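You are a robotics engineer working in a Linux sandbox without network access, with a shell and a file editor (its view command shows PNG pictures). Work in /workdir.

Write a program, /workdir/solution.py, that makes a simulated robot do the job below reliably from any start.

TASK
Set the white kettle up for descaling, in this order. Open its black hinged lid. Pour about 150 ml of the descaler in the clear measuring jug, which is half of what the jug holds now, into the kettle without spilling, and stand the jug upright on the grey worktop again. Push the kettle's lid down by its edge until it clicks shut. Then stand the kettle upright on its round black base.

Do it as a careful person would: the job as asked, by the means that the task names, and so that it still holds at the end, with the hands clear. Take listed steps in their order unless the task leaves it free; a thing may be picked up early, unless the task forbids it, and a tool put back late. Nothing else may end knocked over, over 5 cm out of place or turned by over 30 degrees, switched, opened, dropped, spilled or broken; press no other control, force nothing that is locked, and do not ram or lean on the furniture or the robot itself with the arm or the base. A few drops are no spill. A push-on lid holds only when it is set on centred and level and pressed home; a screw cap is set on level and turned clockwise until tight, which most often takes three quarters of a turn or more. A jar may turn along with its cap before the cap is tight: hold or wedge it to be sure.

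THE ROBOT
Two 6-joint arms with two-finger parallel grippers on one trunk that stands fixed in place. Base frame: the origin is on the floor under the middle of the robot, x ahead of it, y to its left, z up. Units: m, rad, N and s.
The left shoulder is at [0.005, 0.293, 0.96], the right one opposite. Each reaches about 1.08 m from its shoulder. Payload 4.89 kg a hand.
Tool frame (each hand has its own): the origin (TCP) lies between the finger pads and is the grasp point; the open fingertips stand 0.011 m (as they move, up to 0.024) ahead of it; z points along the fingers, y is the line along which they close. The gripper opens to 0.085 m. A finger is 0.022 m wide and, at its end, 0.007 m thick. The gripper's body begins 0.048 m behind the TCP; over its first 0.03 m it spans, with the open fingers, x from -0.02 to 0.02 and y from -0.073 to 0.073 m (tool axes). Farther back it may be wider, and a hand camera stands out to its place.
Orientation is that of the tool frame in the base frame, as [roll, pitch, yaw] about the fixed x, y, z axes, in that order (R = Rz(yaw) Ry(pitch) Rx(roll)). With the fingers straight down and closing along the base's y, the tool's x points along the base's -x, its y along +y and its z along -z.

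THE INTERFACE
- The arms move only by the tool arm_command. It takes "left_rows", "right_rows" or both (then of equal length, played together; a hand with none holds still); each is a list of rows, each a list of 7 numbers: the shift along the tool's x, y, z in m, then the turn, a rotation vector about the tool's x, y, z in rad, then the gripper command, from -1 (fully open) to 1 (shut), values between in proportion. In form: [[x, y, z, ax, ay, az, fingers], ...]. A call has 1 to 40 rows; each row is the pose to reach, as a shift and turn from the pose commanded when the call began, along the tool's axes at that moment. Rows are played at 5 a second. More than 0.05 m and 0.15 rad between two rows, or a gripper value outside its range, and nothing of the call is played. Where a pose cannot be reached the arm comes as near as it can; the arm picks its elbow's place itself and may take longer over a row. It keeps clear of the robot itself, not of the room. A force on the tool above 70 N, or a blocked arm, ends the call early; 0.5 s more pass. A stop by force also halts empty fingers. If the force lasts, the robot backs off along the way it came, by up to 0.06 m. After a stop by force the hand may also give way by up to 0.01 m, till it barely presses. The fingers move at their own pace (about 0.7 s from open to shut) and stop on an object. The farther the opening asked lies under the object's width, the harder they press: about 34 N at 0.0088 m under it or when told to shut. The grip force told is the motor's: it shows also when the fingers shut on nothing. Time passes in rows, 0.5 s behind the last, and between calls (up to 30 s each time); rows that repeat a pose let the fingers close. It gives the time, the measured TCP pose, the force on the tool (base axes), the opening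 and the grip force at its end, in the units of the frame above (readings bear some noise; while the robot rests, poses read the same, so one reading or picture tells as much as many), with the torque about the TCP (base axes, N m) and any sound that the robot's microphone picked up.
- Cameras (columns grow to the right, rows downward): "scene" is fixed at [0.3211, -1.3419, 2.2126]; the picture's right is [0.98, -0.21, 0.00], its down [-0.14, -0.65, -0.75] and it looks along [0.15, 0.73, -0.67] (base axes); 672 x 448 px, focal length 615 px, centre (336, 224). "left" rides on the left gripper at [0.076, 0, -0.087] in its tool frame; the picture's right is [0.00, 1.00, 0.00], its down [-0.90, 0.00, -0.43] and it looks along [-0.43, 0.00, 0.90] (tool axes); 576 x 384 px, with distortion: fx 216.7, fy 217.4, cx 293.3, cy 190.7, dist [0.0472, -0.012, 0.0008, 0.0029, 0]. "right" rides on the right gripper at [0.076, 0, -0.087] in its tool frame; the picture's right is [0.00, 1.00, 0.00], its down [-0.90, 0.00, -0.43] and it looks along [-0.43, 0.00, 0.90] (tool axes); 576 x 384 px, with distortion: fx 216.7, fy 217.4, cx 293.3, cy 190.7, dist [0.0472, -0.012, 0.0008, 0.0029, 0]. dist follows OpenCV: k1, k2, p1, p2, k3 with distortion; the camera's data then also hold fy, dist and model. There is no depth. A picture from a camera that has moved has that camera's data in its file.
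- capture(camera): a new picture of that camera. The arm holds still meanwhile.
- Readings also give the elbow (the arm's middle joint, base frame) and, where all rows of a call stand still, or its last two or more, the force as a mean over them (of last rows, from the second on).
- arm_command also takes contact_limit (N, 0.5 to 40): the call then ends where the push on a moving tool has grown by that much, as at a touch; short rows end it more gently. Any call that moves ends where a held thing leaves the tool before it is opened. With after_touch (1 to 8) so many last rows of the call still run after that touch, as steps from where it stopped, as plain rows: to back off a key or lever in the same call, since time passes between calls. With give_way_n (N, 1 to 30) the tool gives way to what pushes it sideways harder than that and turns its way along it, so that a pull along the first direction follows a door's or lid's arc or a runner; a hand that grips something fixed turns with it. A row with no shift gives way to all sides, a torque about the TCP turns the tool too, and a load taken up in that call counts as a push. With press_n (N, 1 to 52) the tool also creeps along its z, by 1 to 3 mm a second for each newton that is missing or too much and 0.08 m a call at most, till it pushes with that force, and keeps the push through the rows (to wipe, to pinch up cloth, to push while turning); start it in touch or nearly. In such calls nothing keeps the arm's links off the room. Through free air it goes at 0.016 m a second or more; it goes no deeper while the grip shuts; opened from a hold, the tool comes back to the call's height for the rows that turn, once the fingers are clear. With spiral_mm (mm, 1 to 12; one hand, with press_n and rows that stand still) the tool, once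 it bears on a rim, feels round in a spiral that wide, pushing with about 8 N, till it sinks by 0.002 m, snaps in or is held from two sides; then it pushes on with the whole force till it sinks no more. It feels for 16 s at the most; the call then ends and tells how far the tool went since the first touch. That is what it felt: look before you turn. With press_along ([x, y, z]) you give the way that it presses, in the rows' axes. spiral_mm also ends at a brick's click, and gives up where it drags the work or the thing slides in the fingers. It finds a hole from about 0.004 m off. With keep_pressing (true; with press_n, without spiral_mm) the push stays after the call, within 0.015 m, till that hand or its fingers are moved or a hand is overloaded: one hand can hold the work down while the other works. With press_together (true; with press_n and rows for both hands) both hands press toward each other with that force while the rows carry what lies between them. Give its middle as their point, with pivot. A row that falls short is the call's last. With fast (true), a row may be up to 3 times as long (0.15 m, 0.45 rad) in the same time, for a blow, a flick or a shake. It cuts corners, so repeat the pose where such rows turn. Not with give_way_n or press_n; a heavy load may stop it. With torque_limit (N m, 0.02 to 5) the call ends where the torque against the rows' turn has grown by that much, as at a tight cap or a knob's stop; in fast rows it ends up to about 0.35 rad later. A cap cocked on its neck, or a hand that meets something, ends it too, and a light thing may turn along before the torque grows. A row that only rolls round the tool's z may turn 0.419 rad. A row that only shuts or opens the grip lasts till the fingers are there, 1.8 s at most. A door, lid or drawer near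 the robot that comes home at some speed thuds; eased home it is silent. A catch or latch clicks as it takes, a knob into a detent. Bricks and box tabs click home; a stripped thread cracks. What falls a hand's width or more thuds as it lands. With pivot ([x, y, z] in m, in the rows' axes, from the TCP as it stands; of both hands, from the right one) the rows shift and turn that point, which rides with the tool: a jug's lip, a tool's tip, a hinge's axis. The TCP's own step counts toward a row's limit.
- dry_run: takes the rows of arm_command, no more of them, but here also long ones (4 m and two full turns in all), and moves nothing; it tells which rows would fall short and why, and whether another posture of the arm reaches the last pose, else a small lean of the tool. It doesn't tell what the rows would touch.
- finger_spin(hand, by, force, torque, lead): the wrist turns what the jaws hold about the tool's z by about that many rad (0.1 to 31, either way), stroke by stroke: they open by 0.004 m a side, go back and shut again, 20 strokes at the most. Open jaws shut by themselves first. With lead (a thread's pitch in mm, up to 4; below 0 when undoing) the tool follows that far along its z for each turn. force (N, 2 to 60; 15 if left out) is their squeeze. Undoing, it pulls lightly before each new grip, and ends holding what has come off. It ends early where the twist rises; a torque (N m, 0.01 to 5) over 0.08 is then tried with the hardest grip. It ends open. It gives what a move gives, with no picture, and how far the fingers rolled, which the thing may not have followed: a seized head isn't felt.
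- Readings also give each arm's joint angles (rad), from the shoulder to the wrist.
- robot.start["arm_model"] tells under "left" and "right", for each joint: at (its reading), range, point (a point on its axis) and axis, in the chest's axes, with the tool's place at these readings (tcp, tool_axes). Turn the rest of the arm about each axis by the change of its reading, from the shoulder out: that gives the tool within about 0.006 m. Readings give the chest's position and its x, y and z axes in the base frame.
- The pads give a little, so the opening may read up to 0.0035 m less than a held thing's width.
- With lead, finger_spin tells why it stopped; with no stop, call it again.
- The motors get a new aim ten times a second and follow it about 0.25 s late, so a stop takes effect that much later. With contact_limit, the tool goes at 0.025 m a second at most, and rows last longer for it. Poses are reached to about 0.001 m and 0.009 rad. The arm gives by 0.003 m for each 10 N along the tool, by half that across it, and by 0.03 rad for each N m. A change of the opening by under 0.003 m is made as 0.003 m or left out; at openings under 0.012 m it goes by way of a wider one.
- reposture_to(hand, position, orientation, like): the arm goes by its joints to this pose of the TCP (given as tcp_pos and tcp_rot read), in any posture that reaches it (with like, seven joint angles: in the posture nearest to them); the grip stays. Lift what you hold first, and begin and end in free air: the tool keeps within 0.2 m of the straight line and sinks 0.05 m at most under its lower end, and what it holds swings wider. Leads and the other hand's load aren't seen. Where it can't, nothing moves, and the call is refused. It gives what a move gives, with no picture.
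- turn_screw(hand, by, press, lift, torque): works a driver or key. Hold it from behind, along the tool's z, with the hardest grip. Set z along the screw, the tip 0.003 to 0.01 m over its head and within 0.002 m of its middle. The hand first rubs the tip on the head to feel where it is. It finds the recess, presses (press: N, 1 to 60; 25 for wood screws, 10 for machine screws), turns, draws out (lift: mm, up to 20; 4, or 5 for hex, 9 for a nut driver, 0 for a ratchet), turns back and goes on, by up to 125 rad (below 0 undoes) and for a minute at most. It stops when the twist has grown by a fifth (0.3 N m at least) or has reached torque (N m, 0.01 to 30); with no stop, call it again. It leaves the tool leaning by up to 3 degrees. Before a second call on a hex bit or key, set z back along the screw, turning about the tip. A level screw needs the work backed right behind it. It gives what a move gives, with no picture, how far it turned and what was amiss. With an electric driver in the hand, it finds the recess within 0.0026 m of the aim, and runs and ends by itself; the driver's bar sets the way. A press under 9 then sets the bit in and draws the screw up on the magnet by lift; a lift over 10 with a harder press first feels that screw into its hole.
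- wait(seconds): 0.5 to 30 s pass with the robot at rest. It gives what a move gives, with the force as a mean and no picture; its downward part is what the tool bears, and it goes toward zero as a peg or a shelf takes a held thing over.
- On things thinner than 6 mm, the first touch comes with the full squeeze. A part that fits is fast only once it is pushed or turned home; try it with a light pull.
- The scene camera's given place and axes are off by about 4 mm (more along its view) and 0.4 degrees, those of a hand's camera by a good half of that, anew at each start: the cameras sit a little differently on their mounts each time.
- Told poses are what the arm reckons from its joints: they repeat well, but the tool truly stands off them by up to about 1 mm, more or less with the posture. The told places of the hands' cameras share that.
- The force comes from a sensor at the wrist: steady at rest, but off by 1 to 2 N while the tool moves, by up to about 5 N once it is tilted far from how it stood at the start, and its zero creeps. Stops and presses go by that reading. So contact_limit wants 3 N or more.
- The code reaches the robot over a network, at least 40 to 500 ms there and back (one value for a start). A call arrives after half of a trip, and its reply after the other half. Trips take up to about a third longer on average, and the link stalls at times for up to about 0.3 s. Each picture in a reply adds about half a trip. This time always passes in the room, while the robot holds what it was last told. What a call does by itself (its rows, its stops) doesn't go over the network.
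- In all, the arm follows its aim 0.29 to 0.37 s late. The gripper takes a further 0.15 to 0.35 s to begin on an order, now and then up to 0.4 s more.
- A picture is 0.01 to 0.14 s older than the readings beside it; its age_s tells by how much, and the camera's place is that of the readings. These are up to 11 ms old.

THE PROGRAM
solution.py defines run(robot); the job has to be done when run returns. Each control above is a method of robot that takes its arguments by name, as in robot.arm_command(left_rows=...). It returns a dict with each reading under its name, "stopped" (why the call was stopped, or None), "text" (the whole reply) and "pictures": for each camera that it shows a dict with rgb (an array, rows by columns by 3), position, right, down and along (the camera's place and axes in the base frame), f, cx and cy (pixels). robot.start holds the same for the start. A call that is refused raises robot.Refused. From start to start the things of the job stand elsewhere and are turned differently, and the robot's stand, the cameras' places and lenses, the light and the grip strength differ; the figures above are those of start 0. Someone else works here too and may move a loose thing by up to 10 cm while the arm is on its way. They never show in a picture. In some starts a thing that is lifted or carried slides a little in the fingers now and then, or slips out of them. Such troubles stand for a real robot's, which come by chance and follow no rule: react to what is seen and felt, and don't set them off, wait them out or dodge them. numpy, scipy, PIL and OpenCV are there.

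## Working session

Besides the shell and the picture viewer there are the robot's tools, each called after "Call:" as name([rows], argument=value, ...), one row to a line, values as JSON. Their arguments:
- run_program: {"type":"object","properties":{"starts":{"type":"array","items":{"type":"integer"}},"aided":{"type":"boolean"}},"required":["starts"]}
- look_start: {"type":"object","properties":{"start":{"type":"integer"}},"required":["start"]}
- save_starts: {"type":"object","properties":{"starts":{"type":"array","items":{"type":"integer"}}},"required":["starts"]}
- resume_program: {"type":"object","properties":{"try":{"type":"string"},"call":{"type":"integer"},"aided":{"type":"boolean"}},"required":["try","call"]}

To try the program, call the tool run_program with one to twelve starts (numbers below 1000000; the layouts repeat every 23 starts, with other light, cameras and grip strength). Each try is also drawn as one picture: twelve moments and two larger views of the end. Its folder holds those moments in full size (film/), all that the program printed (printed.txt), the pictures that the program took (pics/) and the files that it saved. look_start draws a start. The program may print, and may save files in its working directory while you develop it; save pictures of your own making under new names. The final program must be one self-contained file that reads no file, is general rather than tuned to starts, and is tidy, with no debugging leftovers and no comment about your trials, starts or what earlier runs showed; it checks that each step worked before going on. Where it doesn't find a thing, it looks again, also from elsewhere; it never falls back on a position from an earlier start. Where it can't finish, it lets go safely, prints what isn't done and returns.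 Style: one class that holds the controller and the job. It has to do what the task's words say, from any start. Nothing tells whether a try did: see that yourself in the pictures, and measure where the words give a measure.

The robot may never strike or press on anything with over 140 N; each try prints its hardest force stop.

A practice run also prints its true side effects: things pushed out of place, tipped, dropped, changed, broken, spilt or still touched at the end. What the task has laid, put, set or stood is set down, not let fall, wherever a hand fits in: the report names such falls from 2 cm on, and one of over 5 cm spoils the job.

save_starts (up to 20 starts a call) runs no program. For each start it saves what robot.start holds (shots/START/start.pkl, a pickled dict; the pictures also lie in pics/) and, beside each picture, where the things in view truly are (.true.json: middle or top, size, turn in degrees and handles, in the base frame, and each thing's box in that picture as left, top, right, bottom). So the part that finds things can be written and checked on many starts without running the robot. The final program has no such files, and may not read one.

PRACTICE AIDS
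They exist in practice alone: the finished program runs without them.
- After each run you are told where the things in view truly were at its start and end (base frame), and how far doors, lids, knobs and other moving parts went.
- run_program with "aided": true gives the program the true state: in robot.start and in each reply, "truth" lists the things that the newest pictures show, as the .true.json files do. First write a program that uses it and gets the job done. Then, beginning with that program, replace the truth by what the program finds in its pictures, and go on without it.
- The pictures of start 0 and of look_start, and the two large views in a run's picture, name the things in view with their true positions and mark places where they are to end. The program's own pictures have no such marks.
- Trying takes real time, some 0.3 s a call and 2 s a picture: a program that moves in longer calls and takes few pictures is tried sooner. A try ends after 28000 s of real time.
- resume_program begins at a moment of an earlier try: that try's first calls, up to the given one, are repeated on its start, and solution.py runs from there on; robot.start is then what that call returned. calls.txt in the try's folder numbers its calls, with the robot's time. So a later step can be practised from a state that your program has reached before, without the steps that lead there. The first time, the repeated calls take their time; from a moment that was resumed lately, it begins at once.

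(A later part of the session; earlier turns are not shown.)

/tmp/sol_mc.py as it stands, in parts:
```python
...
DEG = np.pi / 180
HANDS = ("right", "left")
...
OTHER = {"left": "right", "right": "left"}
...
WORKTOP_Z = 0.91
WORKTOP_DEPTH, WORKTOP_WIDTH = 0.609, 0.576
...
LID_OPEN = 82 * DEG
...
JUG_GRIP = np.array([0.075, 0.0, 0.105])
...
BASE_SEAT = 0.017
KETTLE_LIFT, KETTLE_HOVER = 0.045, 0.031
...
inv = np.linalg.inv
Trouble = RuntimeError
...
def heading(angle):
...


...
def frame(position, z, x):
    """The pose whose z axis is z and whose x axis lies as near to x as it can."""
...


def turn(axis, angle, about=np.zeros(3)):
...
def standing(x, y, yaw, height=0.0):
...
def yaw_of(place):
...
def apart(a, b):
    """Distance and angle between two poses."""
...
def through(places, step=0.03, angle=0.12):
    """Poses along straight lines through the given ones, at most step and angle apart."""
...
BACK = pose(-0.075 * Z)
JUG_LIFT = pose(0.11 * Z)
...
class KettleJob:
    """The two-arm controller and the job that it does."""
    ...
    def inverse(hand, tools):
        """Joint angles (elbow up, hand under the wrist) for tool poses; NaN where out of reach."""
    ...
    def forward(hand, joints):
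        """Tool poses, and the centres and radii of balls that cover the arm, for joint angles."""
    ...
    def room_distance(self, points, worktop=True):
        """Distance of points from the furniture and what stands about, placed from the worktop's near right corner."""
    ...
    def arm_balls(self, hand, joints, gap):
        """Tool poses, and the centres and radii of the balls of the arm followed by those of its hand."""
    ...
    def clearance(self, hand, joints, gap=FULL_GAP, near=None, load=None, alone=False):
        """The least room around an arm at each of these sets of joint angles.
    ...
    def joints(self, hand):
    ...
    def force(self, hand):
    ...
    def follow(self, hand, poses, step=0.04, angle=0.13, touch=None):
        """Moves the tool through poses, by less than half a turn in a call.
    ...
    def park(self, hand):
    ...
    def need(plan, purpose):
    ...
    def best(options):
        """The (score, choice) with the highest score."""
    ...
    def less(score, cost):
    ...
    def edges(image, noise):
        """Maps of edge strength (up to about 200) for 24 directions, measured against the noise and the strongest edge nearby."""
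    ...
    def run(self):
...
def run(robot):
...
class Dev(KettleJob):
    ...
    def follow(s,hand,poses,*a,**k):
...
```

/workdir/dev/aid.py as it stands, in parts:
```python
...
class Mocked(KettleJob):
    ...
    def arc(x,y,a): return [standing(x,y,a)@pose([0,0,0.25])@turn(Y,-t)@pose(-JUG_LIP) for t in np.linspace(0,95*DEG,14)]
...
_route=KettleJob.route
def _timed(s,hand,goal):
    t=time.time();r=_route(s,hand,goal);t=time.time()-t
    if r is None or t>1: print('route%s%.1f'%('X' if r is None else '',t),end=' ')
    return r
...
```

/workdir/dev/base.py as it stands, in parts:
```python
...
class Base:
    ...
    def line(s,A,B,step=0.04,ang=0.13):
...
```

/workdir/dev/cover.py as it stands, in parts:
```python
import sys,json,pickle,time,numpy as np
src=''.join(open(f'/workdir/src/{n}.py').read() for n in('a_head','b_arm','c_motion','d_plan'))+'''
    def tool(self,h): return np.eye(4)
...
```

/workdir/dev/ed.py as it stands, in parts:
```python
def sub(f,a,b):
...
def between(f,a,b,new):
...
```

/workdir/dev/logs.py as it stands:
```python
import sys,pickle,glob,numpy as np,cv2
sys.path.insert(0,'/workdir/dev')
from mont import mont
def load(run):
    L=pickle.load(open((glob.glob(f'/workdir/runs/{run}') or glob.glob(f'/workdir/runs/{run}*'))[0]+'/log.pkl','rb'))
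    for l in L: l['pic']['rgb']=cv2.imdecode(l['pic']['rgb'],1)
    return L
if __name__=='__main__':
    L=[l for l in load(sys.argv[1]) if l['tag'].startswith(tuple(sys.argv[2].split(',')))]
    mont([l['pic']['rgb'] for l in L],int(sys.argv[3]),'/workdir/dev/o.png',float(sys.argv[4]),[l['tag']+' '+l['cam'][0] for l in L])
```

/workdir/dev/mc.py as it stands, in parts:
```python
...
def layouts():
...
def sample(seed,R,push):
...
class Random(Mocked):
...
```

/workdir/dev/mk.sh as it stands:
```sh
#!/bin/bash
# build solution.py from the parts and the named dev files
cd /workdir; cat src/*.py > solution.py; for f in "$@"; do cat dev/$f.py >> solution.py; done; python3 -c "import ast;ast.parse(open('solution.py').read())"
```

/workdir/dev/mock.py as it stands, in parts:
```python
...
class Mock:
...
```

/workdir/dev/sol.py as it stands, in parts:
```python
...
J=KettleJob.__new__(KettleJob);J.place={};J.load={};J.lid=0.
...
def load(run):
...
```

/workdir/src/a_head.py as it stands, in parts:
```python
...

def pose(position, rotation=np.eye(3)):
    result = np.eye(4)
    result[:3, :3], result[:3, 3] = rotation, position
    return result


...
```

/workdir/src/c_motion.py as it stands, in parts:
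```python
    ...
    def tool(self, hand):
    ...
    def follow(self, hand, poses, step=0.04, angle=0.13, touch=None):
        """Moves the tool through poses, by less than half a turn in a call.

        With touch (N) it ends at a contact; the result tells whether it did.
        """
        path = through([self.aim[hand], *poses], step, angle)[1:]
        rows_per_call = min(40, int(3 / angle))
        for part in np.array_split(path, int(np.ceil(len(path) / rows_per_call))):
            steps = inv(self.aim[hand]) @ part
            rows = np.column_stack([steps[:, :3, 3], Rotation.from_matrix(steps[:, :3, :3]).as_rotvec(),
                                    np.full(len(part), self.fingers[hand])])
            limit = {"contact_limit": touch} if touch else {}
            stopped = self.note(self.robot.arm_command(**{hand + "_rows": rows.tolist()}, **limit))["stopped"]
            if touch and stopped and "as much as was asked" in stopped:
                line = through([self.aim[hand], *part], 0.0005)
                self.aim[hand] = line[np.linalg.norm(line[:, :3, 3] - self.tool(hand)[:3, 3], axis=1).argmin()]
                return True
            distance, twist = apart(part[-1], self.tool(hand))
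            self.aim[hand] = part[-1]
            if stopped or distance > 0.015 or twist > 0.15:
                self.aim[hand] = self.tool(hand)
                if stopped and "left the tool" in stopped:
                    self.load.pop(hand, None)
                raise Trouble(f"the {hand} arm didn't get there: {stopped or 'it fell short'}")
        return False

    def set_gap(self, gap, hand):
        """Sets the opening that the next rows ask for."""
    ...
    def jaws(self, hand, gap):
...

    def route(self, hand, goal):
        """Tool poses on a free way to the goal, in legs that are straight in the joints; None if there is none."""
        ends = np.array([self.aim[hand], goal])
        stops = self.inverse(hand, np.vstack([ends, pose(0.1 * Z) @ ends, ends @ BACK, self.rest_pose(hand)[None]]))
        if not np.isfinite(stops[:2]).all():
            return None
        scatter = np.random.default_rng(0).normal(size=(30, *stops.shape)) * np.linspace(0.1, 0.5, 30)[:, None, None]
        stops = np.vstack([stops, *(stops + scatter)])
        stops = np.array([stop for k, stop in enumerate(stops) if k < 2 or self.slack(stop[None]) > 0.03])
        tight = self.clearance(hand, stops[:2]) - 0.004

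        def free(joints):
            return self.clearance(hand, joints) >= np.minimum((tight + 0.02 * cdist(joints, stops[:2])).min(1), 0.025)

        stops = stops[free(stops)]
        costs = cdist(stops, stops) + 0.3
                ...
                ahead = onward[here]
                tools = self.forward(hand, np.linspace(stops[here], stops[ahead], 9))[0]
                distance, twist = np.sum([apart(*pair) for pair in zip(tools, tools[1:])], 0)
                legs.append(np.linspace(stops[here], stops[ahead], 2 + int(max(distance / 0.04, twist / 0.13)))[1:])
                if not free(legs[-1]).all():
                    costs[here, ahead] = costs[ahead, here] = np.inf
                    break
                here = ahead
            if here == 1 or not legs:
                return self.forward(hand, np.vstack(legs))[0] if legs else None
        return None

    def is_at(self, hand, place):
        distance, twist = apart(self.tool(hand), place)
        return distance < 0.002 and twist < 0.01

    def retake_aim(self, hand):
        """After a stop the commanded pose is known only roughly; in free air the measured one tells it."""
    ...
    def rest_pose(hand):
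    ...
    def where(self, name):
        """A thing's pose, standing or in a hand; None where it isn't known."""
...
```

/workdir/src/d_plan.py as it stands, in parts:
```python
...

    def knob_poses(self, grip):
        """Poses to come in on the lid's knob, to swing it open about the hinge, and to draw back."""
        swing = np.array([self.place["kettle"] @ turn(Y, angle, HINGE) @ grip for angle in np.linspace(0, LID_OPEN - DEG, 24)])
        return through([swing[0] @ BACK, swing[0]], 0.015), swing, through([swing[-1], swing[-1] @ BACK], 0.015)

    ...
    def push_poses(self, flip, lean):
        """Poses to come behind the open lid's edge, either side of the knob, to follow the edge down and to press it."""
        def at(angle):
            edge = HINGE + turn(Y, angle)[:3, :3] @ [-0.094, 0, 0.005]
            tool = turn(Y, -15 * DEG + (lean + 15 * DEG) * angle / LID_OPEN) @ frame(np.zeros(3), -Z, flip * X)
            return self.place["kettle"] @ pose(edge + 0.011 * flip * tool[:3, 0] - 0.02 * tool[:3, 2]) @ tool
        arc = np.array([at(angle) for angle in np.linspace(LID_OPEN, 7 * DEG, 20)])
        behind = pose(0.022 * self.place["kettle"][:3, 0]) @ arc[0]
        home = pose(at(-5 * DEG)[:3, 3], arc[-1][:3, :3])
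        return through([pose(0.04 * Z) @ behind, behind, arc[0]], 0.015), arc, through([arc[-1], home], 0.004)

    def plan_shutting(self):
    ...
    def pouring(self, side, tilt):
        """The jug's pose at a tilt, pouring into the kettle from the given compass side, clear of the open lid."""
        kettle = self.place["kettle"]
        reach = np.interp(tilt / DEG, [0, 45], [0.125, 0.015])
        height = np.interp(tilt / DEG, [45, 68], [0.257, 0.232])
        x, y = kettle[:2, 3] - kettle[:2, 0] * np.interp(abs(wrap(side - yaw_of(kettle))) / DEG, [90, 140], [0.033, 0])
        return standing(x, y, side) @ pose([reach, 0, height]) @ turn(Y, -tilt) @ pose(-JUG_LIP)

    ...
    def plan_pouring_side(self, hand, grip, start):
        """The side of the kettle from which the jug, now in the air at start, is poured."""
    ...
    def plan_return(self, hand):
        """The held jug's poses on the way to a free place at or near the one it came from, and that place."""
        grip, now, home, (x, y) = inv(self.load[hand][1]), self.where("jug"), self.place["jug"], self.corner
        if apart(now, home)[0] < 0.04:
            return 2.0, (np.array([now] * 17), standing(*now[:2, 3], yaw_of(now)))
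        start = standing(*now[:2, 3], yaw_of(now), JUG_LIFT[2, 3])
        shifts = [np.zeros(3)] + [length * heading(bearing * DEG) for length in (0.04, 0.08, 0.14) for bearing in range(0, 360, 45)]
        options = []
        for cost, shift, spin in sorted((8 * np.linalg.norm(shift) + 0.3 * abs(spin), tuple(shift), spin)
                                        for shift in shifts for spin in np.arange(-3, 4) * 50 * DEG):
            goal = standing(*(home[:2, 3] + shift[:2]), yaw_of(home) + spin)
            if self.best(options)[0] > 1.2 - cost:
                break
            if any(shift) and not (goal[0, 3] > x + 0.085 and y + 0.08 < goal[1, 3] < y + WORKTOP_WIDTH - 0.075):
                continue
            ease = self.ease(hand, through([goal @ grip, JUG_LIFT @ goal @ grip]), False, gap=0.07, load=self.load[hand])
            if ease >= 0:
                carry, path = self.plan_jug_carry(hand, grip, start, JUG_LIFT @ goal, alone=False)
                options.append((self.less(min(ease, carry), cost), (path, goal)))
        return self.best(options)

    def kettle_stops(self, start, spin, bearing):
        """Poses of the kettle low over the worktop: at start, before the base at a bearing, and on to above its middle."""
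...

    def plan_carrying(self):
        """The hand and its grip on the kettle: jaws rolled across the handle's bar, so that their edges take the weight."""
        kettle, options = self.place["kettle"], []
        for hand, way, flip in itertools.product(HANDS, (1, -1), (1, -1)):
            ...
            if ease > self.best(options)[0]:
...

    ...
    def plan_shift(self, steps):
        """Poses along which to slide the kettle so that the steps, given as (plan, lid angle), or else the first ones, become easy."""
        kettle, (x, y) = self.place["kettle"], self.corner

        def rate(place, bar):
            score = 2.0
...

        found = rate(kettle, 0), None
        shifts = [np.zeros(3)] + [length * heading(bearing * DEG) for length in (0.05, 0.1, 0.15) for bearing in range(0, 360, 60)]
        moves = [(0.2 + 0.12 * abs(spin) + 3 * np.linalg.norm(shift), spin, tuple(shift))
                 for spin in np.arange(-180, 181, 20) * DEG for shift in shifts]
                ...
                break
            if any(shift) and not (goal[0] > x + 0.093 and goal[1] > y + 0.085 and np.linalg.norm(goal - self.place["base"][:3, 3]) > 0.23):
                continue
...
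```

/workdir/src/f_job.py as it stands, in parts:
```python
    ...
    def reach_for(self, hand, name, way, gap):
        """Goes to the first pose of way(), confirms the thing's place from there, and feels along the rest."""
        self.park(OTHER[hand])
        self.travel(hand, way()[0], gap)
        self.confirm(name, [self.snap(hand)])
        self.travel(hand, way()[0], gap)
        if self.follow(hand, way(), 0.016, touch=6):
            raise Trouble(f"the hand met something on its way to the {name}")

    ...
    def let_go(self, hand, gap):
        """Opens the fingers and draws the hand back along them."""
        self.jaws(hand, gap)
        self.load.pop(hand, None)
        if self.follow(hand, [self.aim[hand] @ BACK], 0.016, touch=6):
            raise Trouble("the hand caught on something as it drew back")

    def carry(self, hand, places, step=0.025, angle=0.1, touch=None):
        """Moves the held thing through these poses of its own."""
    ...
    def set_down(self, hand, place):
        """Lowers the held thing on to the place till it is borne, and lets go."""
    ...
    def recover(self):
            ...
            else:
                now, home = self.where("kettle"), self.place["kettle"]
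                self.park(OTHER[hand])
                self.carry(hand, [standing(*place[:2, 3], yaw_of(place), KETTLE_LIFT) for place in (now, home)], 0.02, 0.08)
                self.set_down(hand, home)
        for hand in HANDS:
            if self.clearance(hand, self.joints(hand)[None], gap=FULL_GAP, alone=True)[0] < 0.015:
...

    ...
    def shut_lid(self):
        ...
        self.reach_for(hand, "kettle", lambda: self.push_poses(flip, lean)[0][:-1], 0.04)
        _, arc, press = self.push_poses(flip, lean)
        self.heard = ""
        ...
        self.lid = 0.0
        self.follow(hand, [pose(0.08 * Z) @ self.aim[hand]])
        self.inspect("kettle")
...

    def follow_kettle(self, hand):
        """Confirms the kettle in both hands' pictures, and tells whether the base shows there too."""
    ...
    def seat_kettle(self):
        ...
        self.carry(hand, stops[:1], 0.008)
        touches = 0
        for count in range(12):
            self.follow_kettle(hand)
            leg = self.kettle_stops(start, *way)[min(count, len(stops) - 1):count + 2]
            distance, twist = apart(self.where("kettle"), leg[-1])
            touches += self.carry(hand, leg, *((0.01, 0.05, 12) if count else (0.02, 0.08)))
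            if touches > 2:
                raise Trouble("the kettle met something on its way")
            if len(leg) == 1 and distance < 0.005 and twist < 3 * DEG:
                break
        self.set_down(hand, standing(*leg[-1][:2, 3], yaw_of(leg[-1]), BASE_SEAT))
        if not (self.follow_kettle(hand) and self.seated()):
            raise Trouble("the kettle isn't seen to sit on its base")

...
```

View /workdir/dev/o.png

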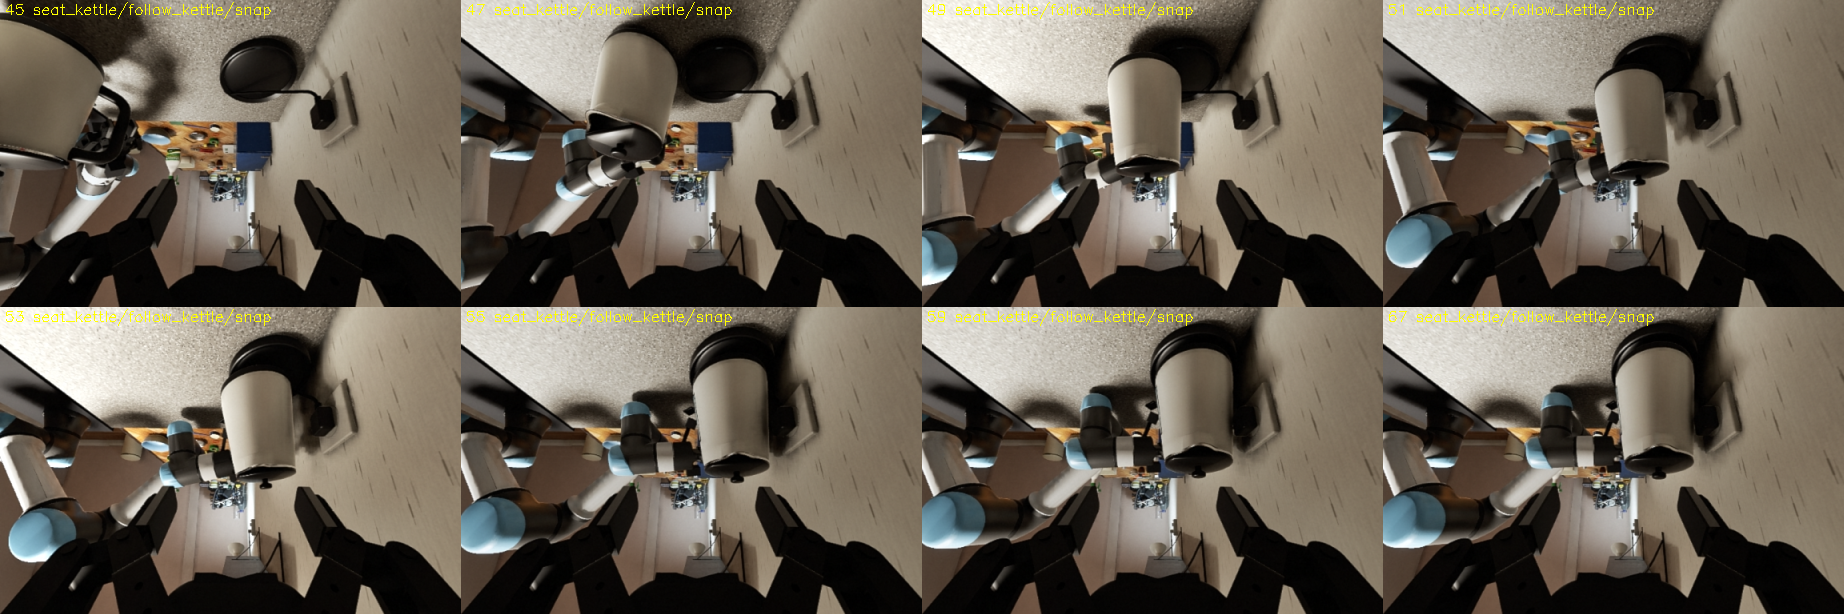

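```bash
cd /workdir; cat dev/ed.py; cat > /tmp/e1.py <<'EOF'
import sys;sys.path.insert(0,'/workdir/dev')
from ed import *
sub('d_plan','''    def plan_carrying(self):''','''    def plan_kettle_move(self, hand, goal):
        """The goal for the held kettle, turned as far as the arm needs it to be with the grip as it is now."""
        now, grip, found = self.where("kettle"), inv(self.load[hand][1]), (-1.0, goal)
        for spin in np.outer([0, 5, 10, 20, 35, 55, 80, 110, 145], [1, -1]).ravel()[1:] * DEG:
            if found[0] > 1 - abs(spin) and found[0] >= 0:
                break
            place = goal @ turn(Z, spin)
            ease = self.ease(hand, through([now, place])[1:] @ grip, False, gap=0.045, near="base", load=self.load[hand])
            found = self.best([found, (self.less(min(ease, 1), abs(spin)), place)])
        return found

    def plan_carrying(self):''')
sub('d_plan','''        shifts = [np.zeros(3)] + [length * heading(bearing * DEG) for length in (0.04, 0.08, 0.14) for bearing in range(0, 360, 45)]
''','''        shifts = [np.zeros(3), (now - home)[:3, 3] * [1, 1, 0], *compass((0.04, 0.08, 0.14), 45)]
''')
sub('d_plan','''        shifts = [np.zeros(3)] + [length * heading(bearing * DEG) for length in (0.05, 0.1, 0.15) for bearing in range(0, 360, 60)]
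''','''        shifts = [np.zeros(3), *compass((0.05, 0.1, 0.15), 60)]
''')
sub('a_head','''def pose(position,''','''def compass(lengths, step):
    """Level shifts of these lengths, every step degrees."""
    return [length * heading(bearing * DEG) for length in lengths for bearing in range(0, 360, step)]


def pose(position,''')
sub('f_job','''        self.jaws(hand, gap)
        self.load.pop(hand, None)
        if self.follow''','''        self.load.pop(hand, None)
        self.jaws(hand, gap)
        if self.follow''')
sub('c_motion','''                self.aim[hand] = line[np.linalg.norm(line[:, :3, 3] - self.tool(hand)[:3, 3], axis=1).argmin()]
                return True
            distance, twist = apart(part[-1], self.tool(hand))
            self.aim[hand] = part[-1]
            if stopped or distance > 0.015 or twist > 0.15:
                self.aim[hand] = self.tool(hand)
                if stopped and "left the tool" in stopped:
                    self.load.pop(hand, None)
                raise Trouble(f"the {hand} arm didn't get there: {stopped or 'it fell short'}")
        return False
''','''                self.aim[hand] = line[np.linalg.norm(line[:, :3, 3] - self.tool(hand)[:3, 3], axis=1).argmin()]
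                if not self.is_at(hand, self.aim[hand], 0.012, 0.12):
                    self.retake_aim(hand)
                return True
            self.aim[hand] = part[-1]
            if stopped or not self.is_at(hand, part[-1], 0.015, 0.15):
                self.retake_aim(hand)
                if stopped and "left the tool" in stopped:
                    self.load.pop(hand, None)
                raise Trouble(f"the {hand} arm didn't get there: {stopped or 'it fell short'}")
        return False
''')
sub('c_motion','''    def is_at(self, hand, place):
        distance, twist = apart(self.tool(hand), place)
        return distance < 0.002 and twist < 0.01
''','''    def is_at(self, hand, place, within=0.002, angle=0.01):
        distance, twist = apart(self.tool(hand), place)
        return distance < within and twist < angle
''')
EOF
python3 /tmp/e1.py; grep -n "def retake_aim" -A6 src/c_motion.py
```

```text
def sub(f,a,b):
    s=open(f).read();assert s.count(a)==1,(f,a,s.count(a));open(f,'w').write(s.replace(a,b))
def between(f,a,b,new):
    s=open(f).read();i=s.index(a);j=s.index(b,i);open(f,'w').write(s[:i]+new+s[j:])
94:    def retake_aim(self, hand):
95-        """After a stop the commanded pose is known only roughly; in free air the measured one tells it."""
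96-        if not self.is_at(hand, self.aim[hand]):
97-            self.aim[hand] = self.tool(hand)
98-
99-    def travel(self, hand, goal, gap=FULL_GAP, ask_way=True):
100-        """Takes an empty hand to the goal; the other arm makes way where it has to and is free to."""Traceback (most recent call last):
  File "/tmp/e1.py", line 3, in <module>
    sub('d_plan','''    def plan_carrying(self):''','''    def plan_kettle_move(self, hand, goal):
    ~~~^^^^^^^^^^^^^^^^^^^^^^^^^^^^^^^^^^^^^^^^^^^^^^^^^^^^^^^^^^^^^^^^^^^^^^^^^^^^^^^^^^^^^^^^^^^
            """The goal for the held kettle, turned as far as the arm needs it to be with the grip as it is now."""
            ^^^^^^^^^^^^^^^^^^^^^^^^^^^^^^^^^^^^^^^^^^^^^^^^^^^^^^^^^^^^^^^^^^^^^^^^^^^^^^^^^^^^^^^^^^^^^^^^^^^^^^^
    ...<8 lines>...
    
    
        def plan_carrying(self):''')
        ^^^^^^^^^^^^^^^^^^^^^^^^^^^^
  File "/workdir/dev/ed.py", line 2, in sub
    s=open(f).read();assert s.count(a)==1,(f,a,s.count(a));open(f,'w').write(s.replace(a,b))
      ~~~~^^^
FileNotFoundError: [Errno 2] No such file or directory: 'd_plan'
```

```bash
cd /workdir/src; sed -i "s/sub('\([a-z_]*\)'/sub('\1.py'/" /tmp/e1.py; python3 /tmp/e1.py; cd ..; cat dev/sol.py; dev/mk.sh aid; cat > /tmp/t.py <<'EOF'
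import sys;sys.path.insert(0,'/workdir/dev')
from sol import *
L=load('045_start59')
for l in L[46:70:2]:
    J.place={};J.load={};J.corner=None;J.readings=l['readings']
    q=J.joints('right');qa=J.inverse('right',l['aim']['right'][None])[0]
    out=[]
    for j in q,qa:
        t,c,r=J.arm_balls('right',j[None],0.045)
        sp=np.linalg.norm(c[:,20:,None]-c[:,None,:13],axis=-1)-r[20:,None]-r[:13]
        out.append('%.0f'%(sp.min()*1000))
    print(q.round(2),qa.round(2),out,np.round(apart(l['aim']['right'],J.tool('right')),3))
EOF
python3 /tmp/t.py
```

```text
import sys,numpy as np
sys.path.insert(0,'/workdir/dev')
from logs import load
from mont import mont
import glob
_src=''.join(open(f).read() for f in sorted(glob.glob('/workdir/src/*.py')))+open('/workdir/dev/aid.py').read()
exec(compile(_src,'sol','exec'),globals())
np.set_printoptions(precision=4,suppress=True,linewidth=170)
def toolof(l,h): return pose(l['readings'][h+'_tcp_pos'],Rotation.from_euler('xyz',l['readings'][h+'_tcp_rot']).as_matrix())
def vec(D): return np.r_[D[:3,3]*1000,Rotation.from_matrix(D[:3,:3]).as_rotvec()/DEG]
import model
J=KettleJob.__new__(KettleJob);J.place={};J.load={};J.lid=0.
import os
_load=load
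def load(run):
    L=_load(run);f='/tmp/mount_%s.pkl'%run.split('start')[-1]
    if not os.path.exists(f):
        K=KettleJob.__new__(KettleJob);K.place={};K.load={};K.lid=0.;M={}
        for l in L[:3]:
            if l['cam'] in HANDS: K.readings=l['readings'];M[l['cam']]=K.find_mount(l['cam'],l['pic'])
        pickle.dump(M,open(f,'wb'))
    M=pickle.load(open(f,'rb'))
    for l in L: l['mount']=M.get(l['cam']);l['run']=run
    return L
def view_of(l):
    v=J.prepare(l['pic'],l['readings'][l['cam']+'_finger_gap']);J.readings=l['readings'];return J.screen({**v,'camera':v['camera']@l['mount']},OTHER[l['cam']])
def runs(pat): return [r.split('/')[-2] for r in sorted(glob.glob('/workdir/runs/'+pat+'/log.pkl'))]
TN={'kettle':'kettle','jug':'measuring jug','base':'kettle base'}
def overlay(v,items,scale=2,crop=None):
    im=cv2.resize(v['rgb'],None,fx=scale,fy=scale,interpolation=cv2.INTER_CUBIC);pts=[]
    for n,ol,T in items:
        u,w,d,wt=J.trace(v,n,ol,T[None])
        for x,y,a,k in zip(u[0],w[0],d[0],wt[0]):
            if k>0.1:
                c=np.array([x+.5,y+.5])*scale-.5;n=np.array([np.cos(a*15*DEG),np.sin(a*15*DEG)]);pts.append(c)
                cv2.line(im,tuple((c*16).astype(int)),tuple(((c+4*n)*16).astype(int)),(255,0,255),1,cv2.LINE_AA,4);cv2.circle(im,tuple((c*16).astype(int)),20,(0,255,0),-1,cv2.LINE_AA,4)
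    if crop and pts:
        c=(np.min(pts,0)+np.max(pts,0))/2;x=int(np.clip(c[0]-crop[0]/2,0,im.shape[1]-crop[0]));y=int(np.clip(c[1]-crop[1]/2,0,im.shape[0]-crop[1]));im=im[y:y+crop[1],x:x+crop[0]]
    return im
[0.12 0.2  2.32 3.64 0.9  0.16] [0.12 0.2  2.32 3.64 0.9  0.16] ['169', '168'] [0.001 0.006]
[0.16 0.4  2.01 3.61 1.42 0.37] [0.16 0.4  2.01 3.6  1.42 0.38] ['145', '145'] [0.001 0.01 ]
[0.1  0.51 1.82 3.55 1.41 0.57] [0.1  0.51 1.81 3.54 1.42 0.57] ['147', '147'] [0.001 0.005]
[0.06 0.67 1.6  3.55 1.38 0.56] [0.06 0.66 1.6  3.55 1.4  0.56] ['149', '148'] [0.001 0.008]
[0.12 0.77 1.51 3.65 1.58 0.61] [0.12 0.77 1.51 3.64 1.59 0.61] ['132', '132'] [0.001 0.013]
[0.22 0.84 1.42 3.69 1.9  0.6 ] [0.23 0.85 1.4  3.7  1.92 0.59] ['106', '104'] [0.002 0.019]
[0.25 0.87 1.38 3.7  1.95 0.58] [0.25 0.89 1.36 3.71 1.97 0.58] ['102', '100'] [0.002 0.021]
[0.25 0.88 1.38 3.73 1.94 0.58] [0.26 0.9  1.34 3.72 1.98 0.6 ] ['102', '98'] [0.005 0.037]
[0.25 0.88 1.38 3.73 1.94 0.58] [0.27 0.91 1.33 3.71 2.01 0.61] ['101', '96'] [0.008 0.058]
[0.26 0.88 1.38 3.73 1.94 0.58] [0.28 0.91 1.31 3.7  2.03 0.62] ['101', '95'] [0.009 0.078]
[0.26 0.88 1.38 3.73 1.94 0.59] [0.28 0.92 1.29 3.68 2.06 0.64] ['102', '93'] [0.011 0.101]
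[0.26 0.88 1.38 3.74 1.94 0.59] [0.29 0.93 1.27 3.68 2.08 0.65] ['101', '91'] [0.012 0.121]
```

```bash
cd /workdir; cat > /tmp/t.py <<'EOF'
import sys;sys.path.insert(0,'/workdir/dev')
from sol import *
L=load('045_start59')
for l in L[46:70:2]:
    J.place=dict(l['place']);J.load={};J.corner=l['corner'];J.readings=l['readings']
    q=J.joints('right');qa=J.inverse('right',l['aim']['right'][None])[0]
    out=[]
    for j in q,qa:
        t,c,r=J.arm_balls('right',j[None],0.045)
        d=(J.room_distance(c)-r)[0][4:]
        out.append('%.0f@%d %s'%(d.min()*1000,d.argmin()+4,c[0,d.argmin()+4].round(3)))
    print(q.round(2),out,l['readings']['right_contact_force'],l['readings']['right_moment'])
print(l['corner'],l['place']['base'][:3,3])
for k,t in l['truth'].items(): print(k,{a:b for a,b in t.items() if a in('centre','top','size','yaw')})
EOF
python3 /tmp/t.py; tail -32 runs/045_start59/calls.txt | cut -c1-200
```

```text
[0.12 0.2  2.32 3.64 0.9  0.16] ['78@15 [ 0.347 -0.252  1.04 ]', '77@15 [ 0.348 -0.251  1.039]'] [-1.0, -4.5, -12.8] [-1.09, -1.08, 0.3]
[0.16 0.4  2.01 3.61 1.42 0.37] ['79@15 [ 0.452 -0.221  1.041]', '80@15 [ 0.451 -0.221  1.042]'] [0.2, -2.3, -11.2] [-1.41, 0.15, 0.36]
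[0.1  0.51 1.82 3.55 1.41 0.57] ['81@15 [ 0.531 -0.24   1.043]', '82@15 [ 0.531 -0.239  1.044]'] [0.2, -1.5, -10.2] [-1.65, 0.46, 0.34]
[0.06 0.67 1.6  3.55 1.38 0.56] ['61@15 [ 0.61  -0.255  1.023]', '63@15 [ 0.609 -0.253  1.025]'] [-1.3, -1.2, -9.7] [-1.46, 0.27, 0.5]
[0.12 0.77 1.51 3.65 1.58 0.61] ['26@15 [ 0.63  -0.219  0.988]', '29@15 [ 0.63  -0.217  0.991]'] [-0.5, -0.5, -7.8] [-1.14, 0.3, 0.52]
[0.22 0.84 1.42 3.69 1.9  0.6 ] ['11@15 [ 0.633 -0.153  0.973]', '8@15 [ 0.635 -0.15   0.97 ]'] [-1.9, 0.6, -7.1] [-1.09, 0.83, 0.55]
[0.25 0.87 1.38 3.7  1.95 0.58] ['5@15 [ 0.635 -0.136  0.967]', '2@15 [ 0.639 -0.132  0.964]'] [-3.7, -4.5, -8.5] [-1.41, 0.88, 0.76]
[0.25 0.88 1.38 3.73 1.94 0.58] ['-0@15 [ 0.636 -0.135  0.962]', '-1@15 [ 0.641 -0.125  0.961]'] [-9.4, -11.7, -10.9] [-1.86, 1.04, 1.25]
[0.25 0.88 1.38 3.73 1.94 0.58] ['-1@15 [ 0.635 -0.133  0.961]', '0@15 [ 0.642 -0.118  0.962]'] [-15.2, -17.5, -14.2] [-2.21, 0.91, 1.91]
[0.26 0.88 1.38 3.73 1.94 0.58] ['-0@15 [ 0.635 -0.132  0.962]', '1@15 [ 0.644 -0.113  0.963]'] [-19.6, -19.2, -15.6] [-2.38, 0.9, 2.54]
[0.26 0.88 1.38 3.73 1.94 0.59] ['-0@15 [ 0.634 -0.132  0.962]', '2@15 [ 0.647 -0.109  0.964]'] [-25.5, -19.9, -17.2] [-2.6, 0.93, 3.4]
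[0.26 0.88 1.38 3.74 1.94 0.59] ['-1@15 [ 0.635 -0.132  0.961]', '1@15 [ 0.651 -0.105  0.963]'] [-30.7, -21.4, -16.2] [-2.53, 0.99, 4.13]
(np.float64(0.33856121153568763), np.float64(-0.314807385755699)) [ 0.8723 -0.0384  0.91  ]
kettle lid {'centre': [0.87, -0.04, 1.14]}
measuring jug {'centre': [0.432, 0.194, 0.982], 'size': [0.173, 0.12, 0.145], 'yaw': -23.0}
kettle {'centre': [0.874, -0.067, 1.039], 'size': [0.219, 0.156, 0.196], 'yaw': -81.0}
sink unit worktop {'top': [0.649, -0.025, 0.91], 'size': [0.572, 0.596], 'yaw': -90.0}
kettle base {'centre': [0.872, -0.04, 0.921], 'size': [0.179, 0.179, 0.023], 'yaw': 142.0}
kettle switch {'centre': [0.784, -0.106, 0.963]}
kettle base cord {'centre': [0.914, -0.06, 0.958]}
crumpled cloth {'centre': [0.723, 0.171, 0.942], 'size': [0.144, 0.134, 0.064], 'yaw': -150.0}
kettle plug {'centre': [0.949, 0.01, 1.08], 'size': [0.036, 0.04, 0.043], 'yaw': -90.0}
washing-up liquid {'centre': [0.891, 0.215, 1.022], 'size': [0.078, 0.05, 0.225], 'yaw': -80.0}
top sink unit drawer {'centre': [0.586, -0.045, 0.779]}
second sink unit drawer {'centre': [0.586, -0.045, 0.635]}
sponge {'centre': [0.51, -0.48, 0.796]}
tap spout {'centre': [0.811, 0.56, 1.182]}
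tap lever {'centre': [0.889, 0.501, 0.982]}
top left spares cabinet drawer {'centre': [0.875, -0.504, 0.941]}
middle left spares cabinet drawer {'centre': [0.875, -0.504, 0.873]}
top middle spares cabinet drawer {'centre': [0.875, -0.61, 0.941]}
171 430.1 s arm_command
172 430.4 s capture
173 431.0 s capture
174 433.6 s arm_command
175 433.8 s capture
176 434.3 s capture
177 437.0 s arm_command
178 437.2 s capture
179 437.7 s capture
180 440.4 s arm_command
181 440.6 s capture
182 441.1 s capture
183 443.8 s arm_command
184 444.9 s arm_command
185 445.7 s arm_command
186 448.2 s arm_command
187 451.5 s arm_command
188 454.6 s arm_command
189 456.1 s arm_command
190 457.1 s arm_command
191 458.8 s arm_command
192 460.7 s arm_command
193 464.1 s arm_command
194 465.1 s arm_command
195 467.3 s arm_command
196 468.4 s arm_command
197 470.5 s arm_command
198 471.6 s arm_command
199 475.5 s arm_command
200 478.9 s arm_command
201 482.1 s arm_command
202 483.2 s arm_command
```

View /workdir/runs/045_start59/film/10_427s.png

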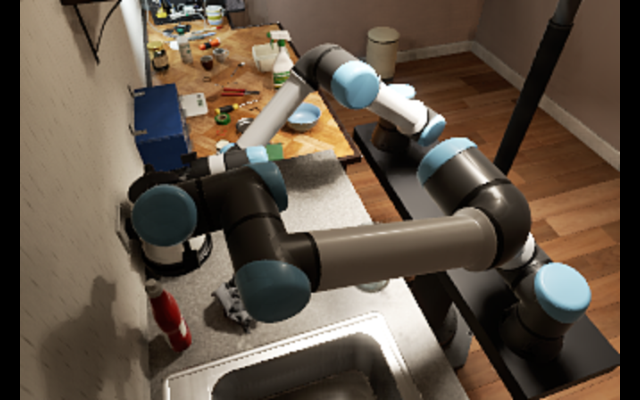

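```bash
cd /workdir/src; cat > /tmp/e2.py <<'EOF'
import sys;sys.path.insert(0,'/workdir/dev')
from ed import *
between('d_plan.py','    def plan_kettle_move(','    def plan_carrying(','''    def kettle_move_ease(self, hand, above, below):
        """The ease of taking the held kettle straight to one pose and down to another."""
        tools = through([self.where("kettle"), above, below])[1:] @ inv(self.load[hand][1])
        return self.ease(hand, tools, False, gap=0.045, near="base", load=self.load[hand])

    def plan_kettle_move(self, hand, goal):
        """The goal for the held kettle, turned as far as the arm needs it to be with the grip as it now is."""
        found = -1.0, None
        for spin in np.array([0, 5, -5, 10, -10, 20, -20, 35, -35]) * DEG:
            if found[0] < 0.8 - abs(spin):
                place = goal @ turn(Z, spin)
                ease = self.kettle_move_ease(hand, place, standing(*place[:2, 3], yaw_of(place), BASE_SEAT))
                found = self.best([found, (self.less(min(ease, 0.8), abs(spin)), place)])
        return found

    def plan_kettle_rest(self, hand):
        """Poses over and at the nearest spot where the held kettle can be stood just as it hangs: on its base, or well beside it."""
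        now, options = self.where("kettle"), []
        for shift in [np.zeros(3), *compass((0.04, 0.08, 0.13, 0.2, 0.26), 30)]:
            above = pose(shift) @ now
            away = np.linalg.norm((above - self.place["base"])[:2, 3])
            below = pose((WORKTOP_Z + BASE_SEAT * (away < 0.18) - now[2, 3]) * Z) @ above
            if not any(shift) and away < 0.02:
                return 2.0, (above, below)
            if away > 0.18 and self.on_worktop(above[:3, 3]):
                ease = self.kettle_move_ease(hand, above, below)
                options.append((self.less(ease, 4 * np.linalg.norm(shift)), (above, below)))
        return self.best(options)

''')
sub('d_plan.py','''    def knob_poses(''','''    def on_worktop(self, point):
        """Whether a thing that stands at this point is well inside the worktop's edges."""
        x, y = point[:2] - self.corner
        return x > 0.09 and 0.085 < y < WORKTOP_WIDTH - 0.075

    def knob_poses(''')
sub('d_plan.py','''grip, now, home, (x, y) = inv(self.load[hand][1]), self.where("jug"), self.place["jug"], self.corner''','''grip, now, home = inv(self.load[hand][1]), self.where("jug"), self.place["jug"]''')
sub('d_plan.py','''if any(shift) and not (goal[0, 3] > x + 0.085 and y + 0.08 < goal[1, 3] < y + WORKTOP_WIDTH - 0.075):''','''if any(shift) and not self.on_worktop(goal[:3, 3]):''')
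sub('d_plan.py','''kettle, (x, y) = self.place["kettle"], self.corner

        def rate''','''kettle = self.place["kettle"]

        def rate''')
sub('d_plan.py','''not (goal[0] > x + 0.093 and goal[1] > y + 0.085 and np.linalg''','''not (self.on_worktop(goal) and np.linalg''')
sub('f_job.py','''                now, home = self.where("kettle"), self.place["kettle"]
                self.park(OTHER[hand])
                self.carry(hand, [standing(*place[:2, 3], yaw_of(place), KETTLE_LIFT) for place in (now, home)], 0.02, 0.08)
                self.set_down(hand, home)
''','''                self.park(OTHER[hand])
                above, below = self.need(self.plan_kettle_rest(hand), "set the kettle down")
                self.carry(hand, [above], 0.015)
                self.set_down(hand, below)
''')
between('f_job.py','''        touches = 0
''','''        self.set_down(hand, standing(*leg''','''        touches = 0
        for count in range(9):
            self.follow_kettle(hand)
            drift = turn(Z, yaw_of(grip @ self.load[hand][1]))
            leg = [self.need(self.plan_kettle_move(hand, stop @ drift), "carry the kettle on")
                   for stop in self.kettle_stops(start, *way)[min(count, len(stops) - 1):count + 2]]
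            distance, twist = apart(self.where("kettle"), leg[-1])
            touches += self.carry(hand, leg, *((0.01, 0.05, 12) if count else (0.02, 0.08)))
            if touches > 2 or np.hypot(*self.force(hand)[:2]) > 22:
                raise Trouble("something holds the kettle back")
            if len(leg) == 1 and distance < 0.005 and twist < 3 * DEG:
                break
''')
EOF
python3 /tmp/e2.py; cd ..; dev/mk.sh aid; pkill -f mc.py; cat /tmp/c1.txt /tmp/c2.txt | wc -l; grep -h "Trouble\|blind\|Not done\|Error" /tmp/c1.txt /tmp/c2.txt | cut -c1-80; time dev/mockall.sh
```

```text
229
208 slide4 W P routeX0.0 routeX0.0 Trouble at 165 s: no free way for the left ar
214 slide4 blind P W Done.  cpu 13 k(0.132 0.077 -173) j(0.205 0.453 -17) b(0.50
259 slide4 W routeX0.3 routeX0.3 Trouble at 141 s: no free way for the right arm
425 Trouble at 48 s: no way to pour. Trouble at 71 s: no way to pour. Trouble at
465 slide4 blind P W Done.  cpu 3 k(0.129 0.083 -17) j(0.113 0.360 24) b(0.465 0
471 Trouble at 50 s: no way to pour. Trouble at 72 s: no way to pour. Trouble at
0: slide4 W P W Done.   sim 215 calls 87 cpu 7.0 
1: W P W Done.   sim 189 calls 77 cpu 3.6 
2: slide4 W P W Done.   sim 222 calls 88 cpu 4.9 
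3: slide4 routeX1.0 W P W Done.   sim 217 calls 88 cpu 4.1 
4: slide4 W P W Done.   sim 210 calls 87 cpu 6.8 
5: W P W Done.   sim 188 calls 78 cpu 2.9 
6: slide4 W P W Done.   sim 207 calls 84 cpu 3.5 
7: slide4 slide1 W P slide1 W Done.   sim 260 calls 100 cpu 11.3 
8: slide4 W P W Done.   sim 201 calls 85 cpu 8.4 
9: slide4 W P W Done.   sim 210 calls 85 cpu 22.2 
10: slide4 W P W Done.   sim 205 calls 84 cpu 22.5 
11: slide4 W P W Done.   sim 215 calls 86 cpu 15.4 
12: slide4 W P W Done.   sim 204 calls 85 cpu 5.7 
13: slide4 W P W Done.   sim 210 calls 84 cpu 6.0 
14: slide4 W routeX0.8 P W Done.   sim 228 calls 89 cpu 4.6 
15: slide4 W P W Done.   sim 211 calls 85 cpu 3.2 
16: slide4 W P W Done.   sim 220 calls 87 cpu 7.3 
17: slide4 W P W Done.   sim 196 calls 82 cpu 3.1 
18: slide4 W P W Done.   sim 204 calls 84 cpu 2.7 
19: W P W Done.   sim 188 calls 77 cpu 3.2 
20: slide4 W P W Done.   sim 212 calls 86 cpu 3.9 
21: W P W Done.   sim 176 calls 75 cpu 2.9 
22: slide4 W P W Done.   sim 210 calls 84 cpu 14.4 
real	1m53.350s
user	2m49.276s
sys	0m0.270s
```

```bash
cd /workdir; grep -h "^425\|^471" /tmp/c2.txt | sed 's/.*cpu/cpu/'; cat > /tmp/t.py <<'EOF'
import sys;sys.path.insert(0,'/workdir/dev')
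from mc import *
np.set_printoptions(precision=3,suppress=True,linewidth=170)
import traceback
R=layouts()
class Stop(BaseException): pass
class D(Random):
    def route(s,hand,goal):
        r=KettleJob.route(s,hand,goal)
        if r is None:
            ends=np.array([s.aim[hand],goal]);q=s.inverse(hand,ends)
            print('\nROUTE',[f.name for f in traceback.extract_stack()[-7:-1]],hand,'\n',q,s.clearance(hand,q),'other',s.joints(OTHER[hand]),'\n',ends[:,:3,3],s.aim[OTHER[hand]][:3,3],s.load.keys())
            s.n=getattr(s,'n',0)+1
            pickle.dump((s.readings,s.aim,s.place,s.lid,s.corner,hand,goal),open('/tmp/stuck%d.pkl'%s.seed,'wb'))
            raise Stop
        return r
for seed in map(int,sys.argv[1:]):
    m=Mock(seed%23);m.layout=sample(seed,R,False);d=D(m);d.seed=seed
    try: d.run()
    except Stop: pass
EOF
python3 /tmp/t.py 208 259
```

```text
cpu 28 k(0.094 0.088 68) j(0.176 0.510 43) b(0.407 0.249 86) [ 0.34 -0.32]
cpu 22 k(0.168 0.088 36) j(0.165 0.452 27) b(0.470 0.133 170) [ 0.39 -0.32]
slide4 W Poured 150 ml of 300 ml.

ROUTE ['shut_lid', 'inspect', 'look', 'go_to_view', 'park', 'travel'] left 
 [[ 0.655    nan    nan    nan  1.746  2.255]
 [-1.006 -0.382  1.394  1.013  1.571 -1.006]] [  nan 0.083] other [-1.006 -0.382  1.394  1.013  1.571 -1.006] 
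 [[ 0.578 -0.093  1.224]
 [ 0.32   0.58   1.32 ]] [ 0.32 -0.58  1.32] dict_keys([])
slide4 W 
ROUTE ['pour', 'inspect', 'look', 'go_to_view', 'park', 'travel'] left 
 [[-0.064  0.86   0.428  0.229  0.561  1.426]
 [-1.006 -0.382  1.394  1.013  1.571 -1.006]] [0.019 0.083] other [ 0.63   0.695  0.731  1.371  1.547 -1.169] 
 [[0.716 0.123 1.196]
 [0.32  0.58  1.32 ]] [0.581 0.133 1.096] dict_keys([])
```

```bash
cd /workdir/src; cat > /tmp/e3.py <<'EOF'
import sys;sys.path.insert(0,'/workdir/dev')
from ed import *
sub('c_motion.py','''    def route(self, hand, goal):
        """Tool poses on a free way to the goal, in legs that are straight in the joints; None if there is none."""
        ends = np.array([self.aim[hand], goal])
        stops = self.inverse(hand, np.vstack([ends, pose(0.1 * Z) @ ends, ends @ BACK, self.rest_pose(hand)[None]]))
        if not np.isfinite(stops[:2]).all():
            return None
        scatter = np.random.default_rng(0).normal(size=(30, *stops.shape)) * np.linspace(0.1, 0.5, 30)[:, None, None]
''','''    def route(self, hand, goal, margin=0.025, draws=30):
        """Tool poses on a free way to the goal, in legs that are straight in the joints; None if there is none."""
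        ends = np.array([self.aim[hand], goal])
        stops = self.inverse(hand, np.vstack([ends, pose(0.1 * Z) @ ends, ends @ BACK, self.rest_pose(hand)[None]]))
        stops[0] = np.where(np.isfinite(stops[0]), stops[0], self.joints(hand))
        if not np.isfinite(stops[1]).all():
            return None
        scatter = np.random.default_rng(0).normal(size=(draws, *stops.shape)) * np.linspace(0.1, 0.5, draws)[:, None, None]
''')
sub('c_motion.py','''.min(1), 0.025)''','''.min(1), margin)''')
EOF
python3 /tmp/e3.py; cd ..; cat > /tmp/t.py <<'EOF'
import sys;sys.path.insert(0,'/workdir/dev')
from sol import *
J.readings,J.aim,J.place,J.lid,J.corner,hand,goal=pickle.load(open('/tmp/stuck259.pkl','rb'));J.reserved={}
for h in HANDS:
    print(h,J.clearance(h,J.joints(h)[None]))
    for m,d in (0.025,30),(0.025,80),(0.012,30),(0.012,80),(0.006,80):
        t=time.time();r=J.route(h,J.rest_pose(h),m,d);print(m,d,None if r is None else (len(r),J.clearance(h,J.inverse(h,r)).min()),'%.1f'%(time.time()-t))
EOF
python3 /tmp/t.py
```

```text
right [0.0235]
0.025 30 None 0.4
0.025 80 (25, np.float64(0.027154321890734325)) 0.4
0.012 30 (30, np.float64(0.01943747759190041)) 0.4
0.012 80 (29, np.float64(0.013354068488250765)) 0.3
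0.006 80 (27, np.float64(0.00740293954593834)) 0.1
left [0.0187]
0.025 30 None 0.4
0.025 80 (35, np.float64(0.01990154528092787)) 0.9
0.012 30 (21, np.float64(0.012105900692493248)) 0.0
0.012 80 (21, np.float64(0.012105900692493248)) 0.0
0.006 80 (21, np.float64(0.012105900692493248)) 0.0
```

```bash
cd /workdir/src; cat > /tmp/e4.py <<'EOF'
import sys;sys.path.insert(0,'/workdir/dev')
from ed import *
sub('c_motion.py','''    def route(self, hand, goal, margin=0.025, draws=30):
        """Tool poses on a free way to the goal, in legs that are straight in the joints; None if there is none."""
''','''    def route(self, hand, goal, narrow=False):
        """Tool poses on a free way to the goal, in legs that are straight in the joints; None if there is none."""
        margin, draws = (0.012, 80) if narrow else (0.025, 30)
''')
sub('c_motion.py','''            if here == 1 or not legs:
                return self.forward(hand, np.vstack(legs))[0] if legs else None
        return None
''','''            if here == 1:
                return self.forward(hand, np.vstack(legs))[0]
            if not legs:
                break
        return None if narrow else self.route(hand, goal, narrow=True)
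''')
sub('d_plan.py','''through([arc[-1], home], 0.004)
''','''through([arc[-1], home], 0.004)
''')
EOF
python3 /tmp/e4.py; cd ..; sed -i 's/^def _timed(s,hand,goal):/def _timed(s,hand,goal,narrow=False):/; s/r=_route(s,hand,goal);/r=_route(s,hand,goal,narrow);/; s/if r is None or t>1: print(/if r is None or t>1 or narrow: print("N"*narrow+/' dev/aid.py; dev/mk.sh aid; python3 dev/mc.py 208 1; python3 dev/mc.py 259 1
cat > /tmp/t.py <<'EOF'
import sys;sys.path.insert(0,'/workdir/dev')
from mc import *
np.set_printoptions(precision=2,suppress=True,linewidth=170)
R=layouts()
for seed in 425,471:
    m=Mock(seed%23);m.layout=sample(seed,R,True);J=Random(m);J.corner=m.layout[0];J.place=dict(m.layout[1]);J.lid=LID_OPEN
    jug=J.place['jug'];print(jug[:3,3],yaw_of(jug)/DEG)
    for hand,flip in itertools.product(HANDS,(1,-1)):
        grip=frame(JUG_GRIP,-Z-0.06*X,flip*Y);P=through([jug@grip,JUG_LIFT@jug@grip]);q=J.inverse(hand,P)
        print(hand,flip,J.ease(hand,P,gap=0.07,near='jug'),q[0],q[-1],J.clearance(hand,q,gap=0.07,near='jug',alone=True).min() if np.isfinite(q).all() else None, J.plan_pouring_side(hand,grip,JUG_LIFT@jug))
EOF
python3 /tmp/t.py
```

```text
208 slide4 W P Trouble at 165 s: indices out of range 0...N. Trouble at 165 s: indices out of range 0...N. Trouble at 165 s: indices out of range 0...N. Trouble at 165 s: indices out of range 0...N. Trouble at 165 s: indices out of range 0...N. Not done: shutting the lid, standing the kettle on its base.  cpu 16 k(0.214 0.207 -149) j(0.214 0.512 48) b(0.506 0.224 50) [ 0.39 -0.32]
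259 slide4 W Nroute0.0 P W Done.  cpu 14 k(0.150 0.207 58) j(0.165 0.430 13) b(0.505 0.099 -169) [ 0.34 -0.32]
[0.51 0.19 0.91] 43.373318604408844
right 1 -1.0 [0.76 1.   0.39 1.33 1.57 1.57] [0.76  nan  nan  nan 1.57 1.57] None (-1.0, None)
right -1 -1.0 [ 0.76  1.    0.39  1.33  1.57 -1.57] [ 0.76   nan   nan   nan  1.57 -1.57] None (-1.0, None)
left 1 2 [ 0.06  0.13  1.75  1.84  1.53 -0.76] [ 0.06  0.08  1.52  1.56  1.53 -0.76] 0.07385447182220425 (-1.0, None)
left -1 2 [0.06 0.13 1.75 1.84 1.53 2.38] [0.06 0.08 1.52 1.56 1.53 2.38] 0.07385447182220425 (-1.0, None)
[0.55 0.14 0.91] 27.454069102835124
right 1 -1.0 [0.64 0.88 0.62 1.43 1.56 1.74] [0.64  nan  nan  nan 1.56 1.74] None (-1.0, None)
right -1 -1.0 [ 0.64  0.88  0.62  1.43  1.56 -1.41] [ 0.64   nan   nan   nan  1.56 -1.41] None (-1.0, None)
left 1 2 [ 0.18  0.31  1.53  1.79  1.53 -0.91] [ 0.18  0.27  1.29  1.52  1.53 -0.91] 0.035267340610754774 (-1.0, None)
left -1 2 [0.18 0.31 1.53 1.79 1.53 2.23] [0.18 0.27 1.29 1.52 1.53 2.23] 0.035267340610754774 (-1.0, None)
```

```bash
cd /workdir/src; cat > /tmp/e5.py <<'EOF'
import sys;sys.path.insert(0,'/workdir/dev')
from ed import *
sub('d_plan.py','''        """Poses to come behind the open lid's edge, either side of the knob, to follow the edge down and to press it."""''',
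'''        """Poses to come behind the open lid's edge, astride the knob, to follow the edge down, to press it and to rise."""''')
sub('d_plan.py','''        return through([pose(0.04 * Z) @ behind, behind, arc[0]], 0.015), arc, through([arc[-1], home], 0.004)
''','''        come = through([pose(0.04 * Z) @ behind, behind, arc[0]], 0.015)
        return come, arc, through([arc[-1], home], 0.004), [pose(0.08 * Z) @ home]
''')
sub('f_job.py','''_, arc, press = self.push_poses(flip, lean)''','''_, arc, press, rise = self.push_poses(flip, lean)''')
sub('f_job.py','''self.follow(hand, [pose(0.08 * Z) @ self.aim[hand]])''','''self.follow(hand, rise)''')
sub('d_plan.py','''compass((0.05, 0.1, 0.15), 60)''','''compass((0.05, 0.1, 0.15), 60), *compass((0.22,), 30)''')
EOF
python3 /tmp/e5.py; cd ..; dev/mk.sh aid; python3 dev/mc.py 208 1; python3 dev/mc.py 425 1 push &  python3 dev/mc.py 471 1 push; wait
```

```text
208 slide4 W P W Done.  cpu 19 k(0.214 0.207 -149) j(0.214 0.512 48) b(0.506 0.224 50) [ 0.39 -0.32]
425 slide4 W P W Done.  cpu 14 k(0.094 0.088 68) j(0.176 0.510 43) b(0.407 0.249 86) [ 0.34 -0.32]
471 slide4 slide1 W P slide1 W Done.  cpu 20 k(0.168 0.088 36) j(0.165 0.452 27) b(0.470 0.133 170) [ 0.39 -0.32]
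```

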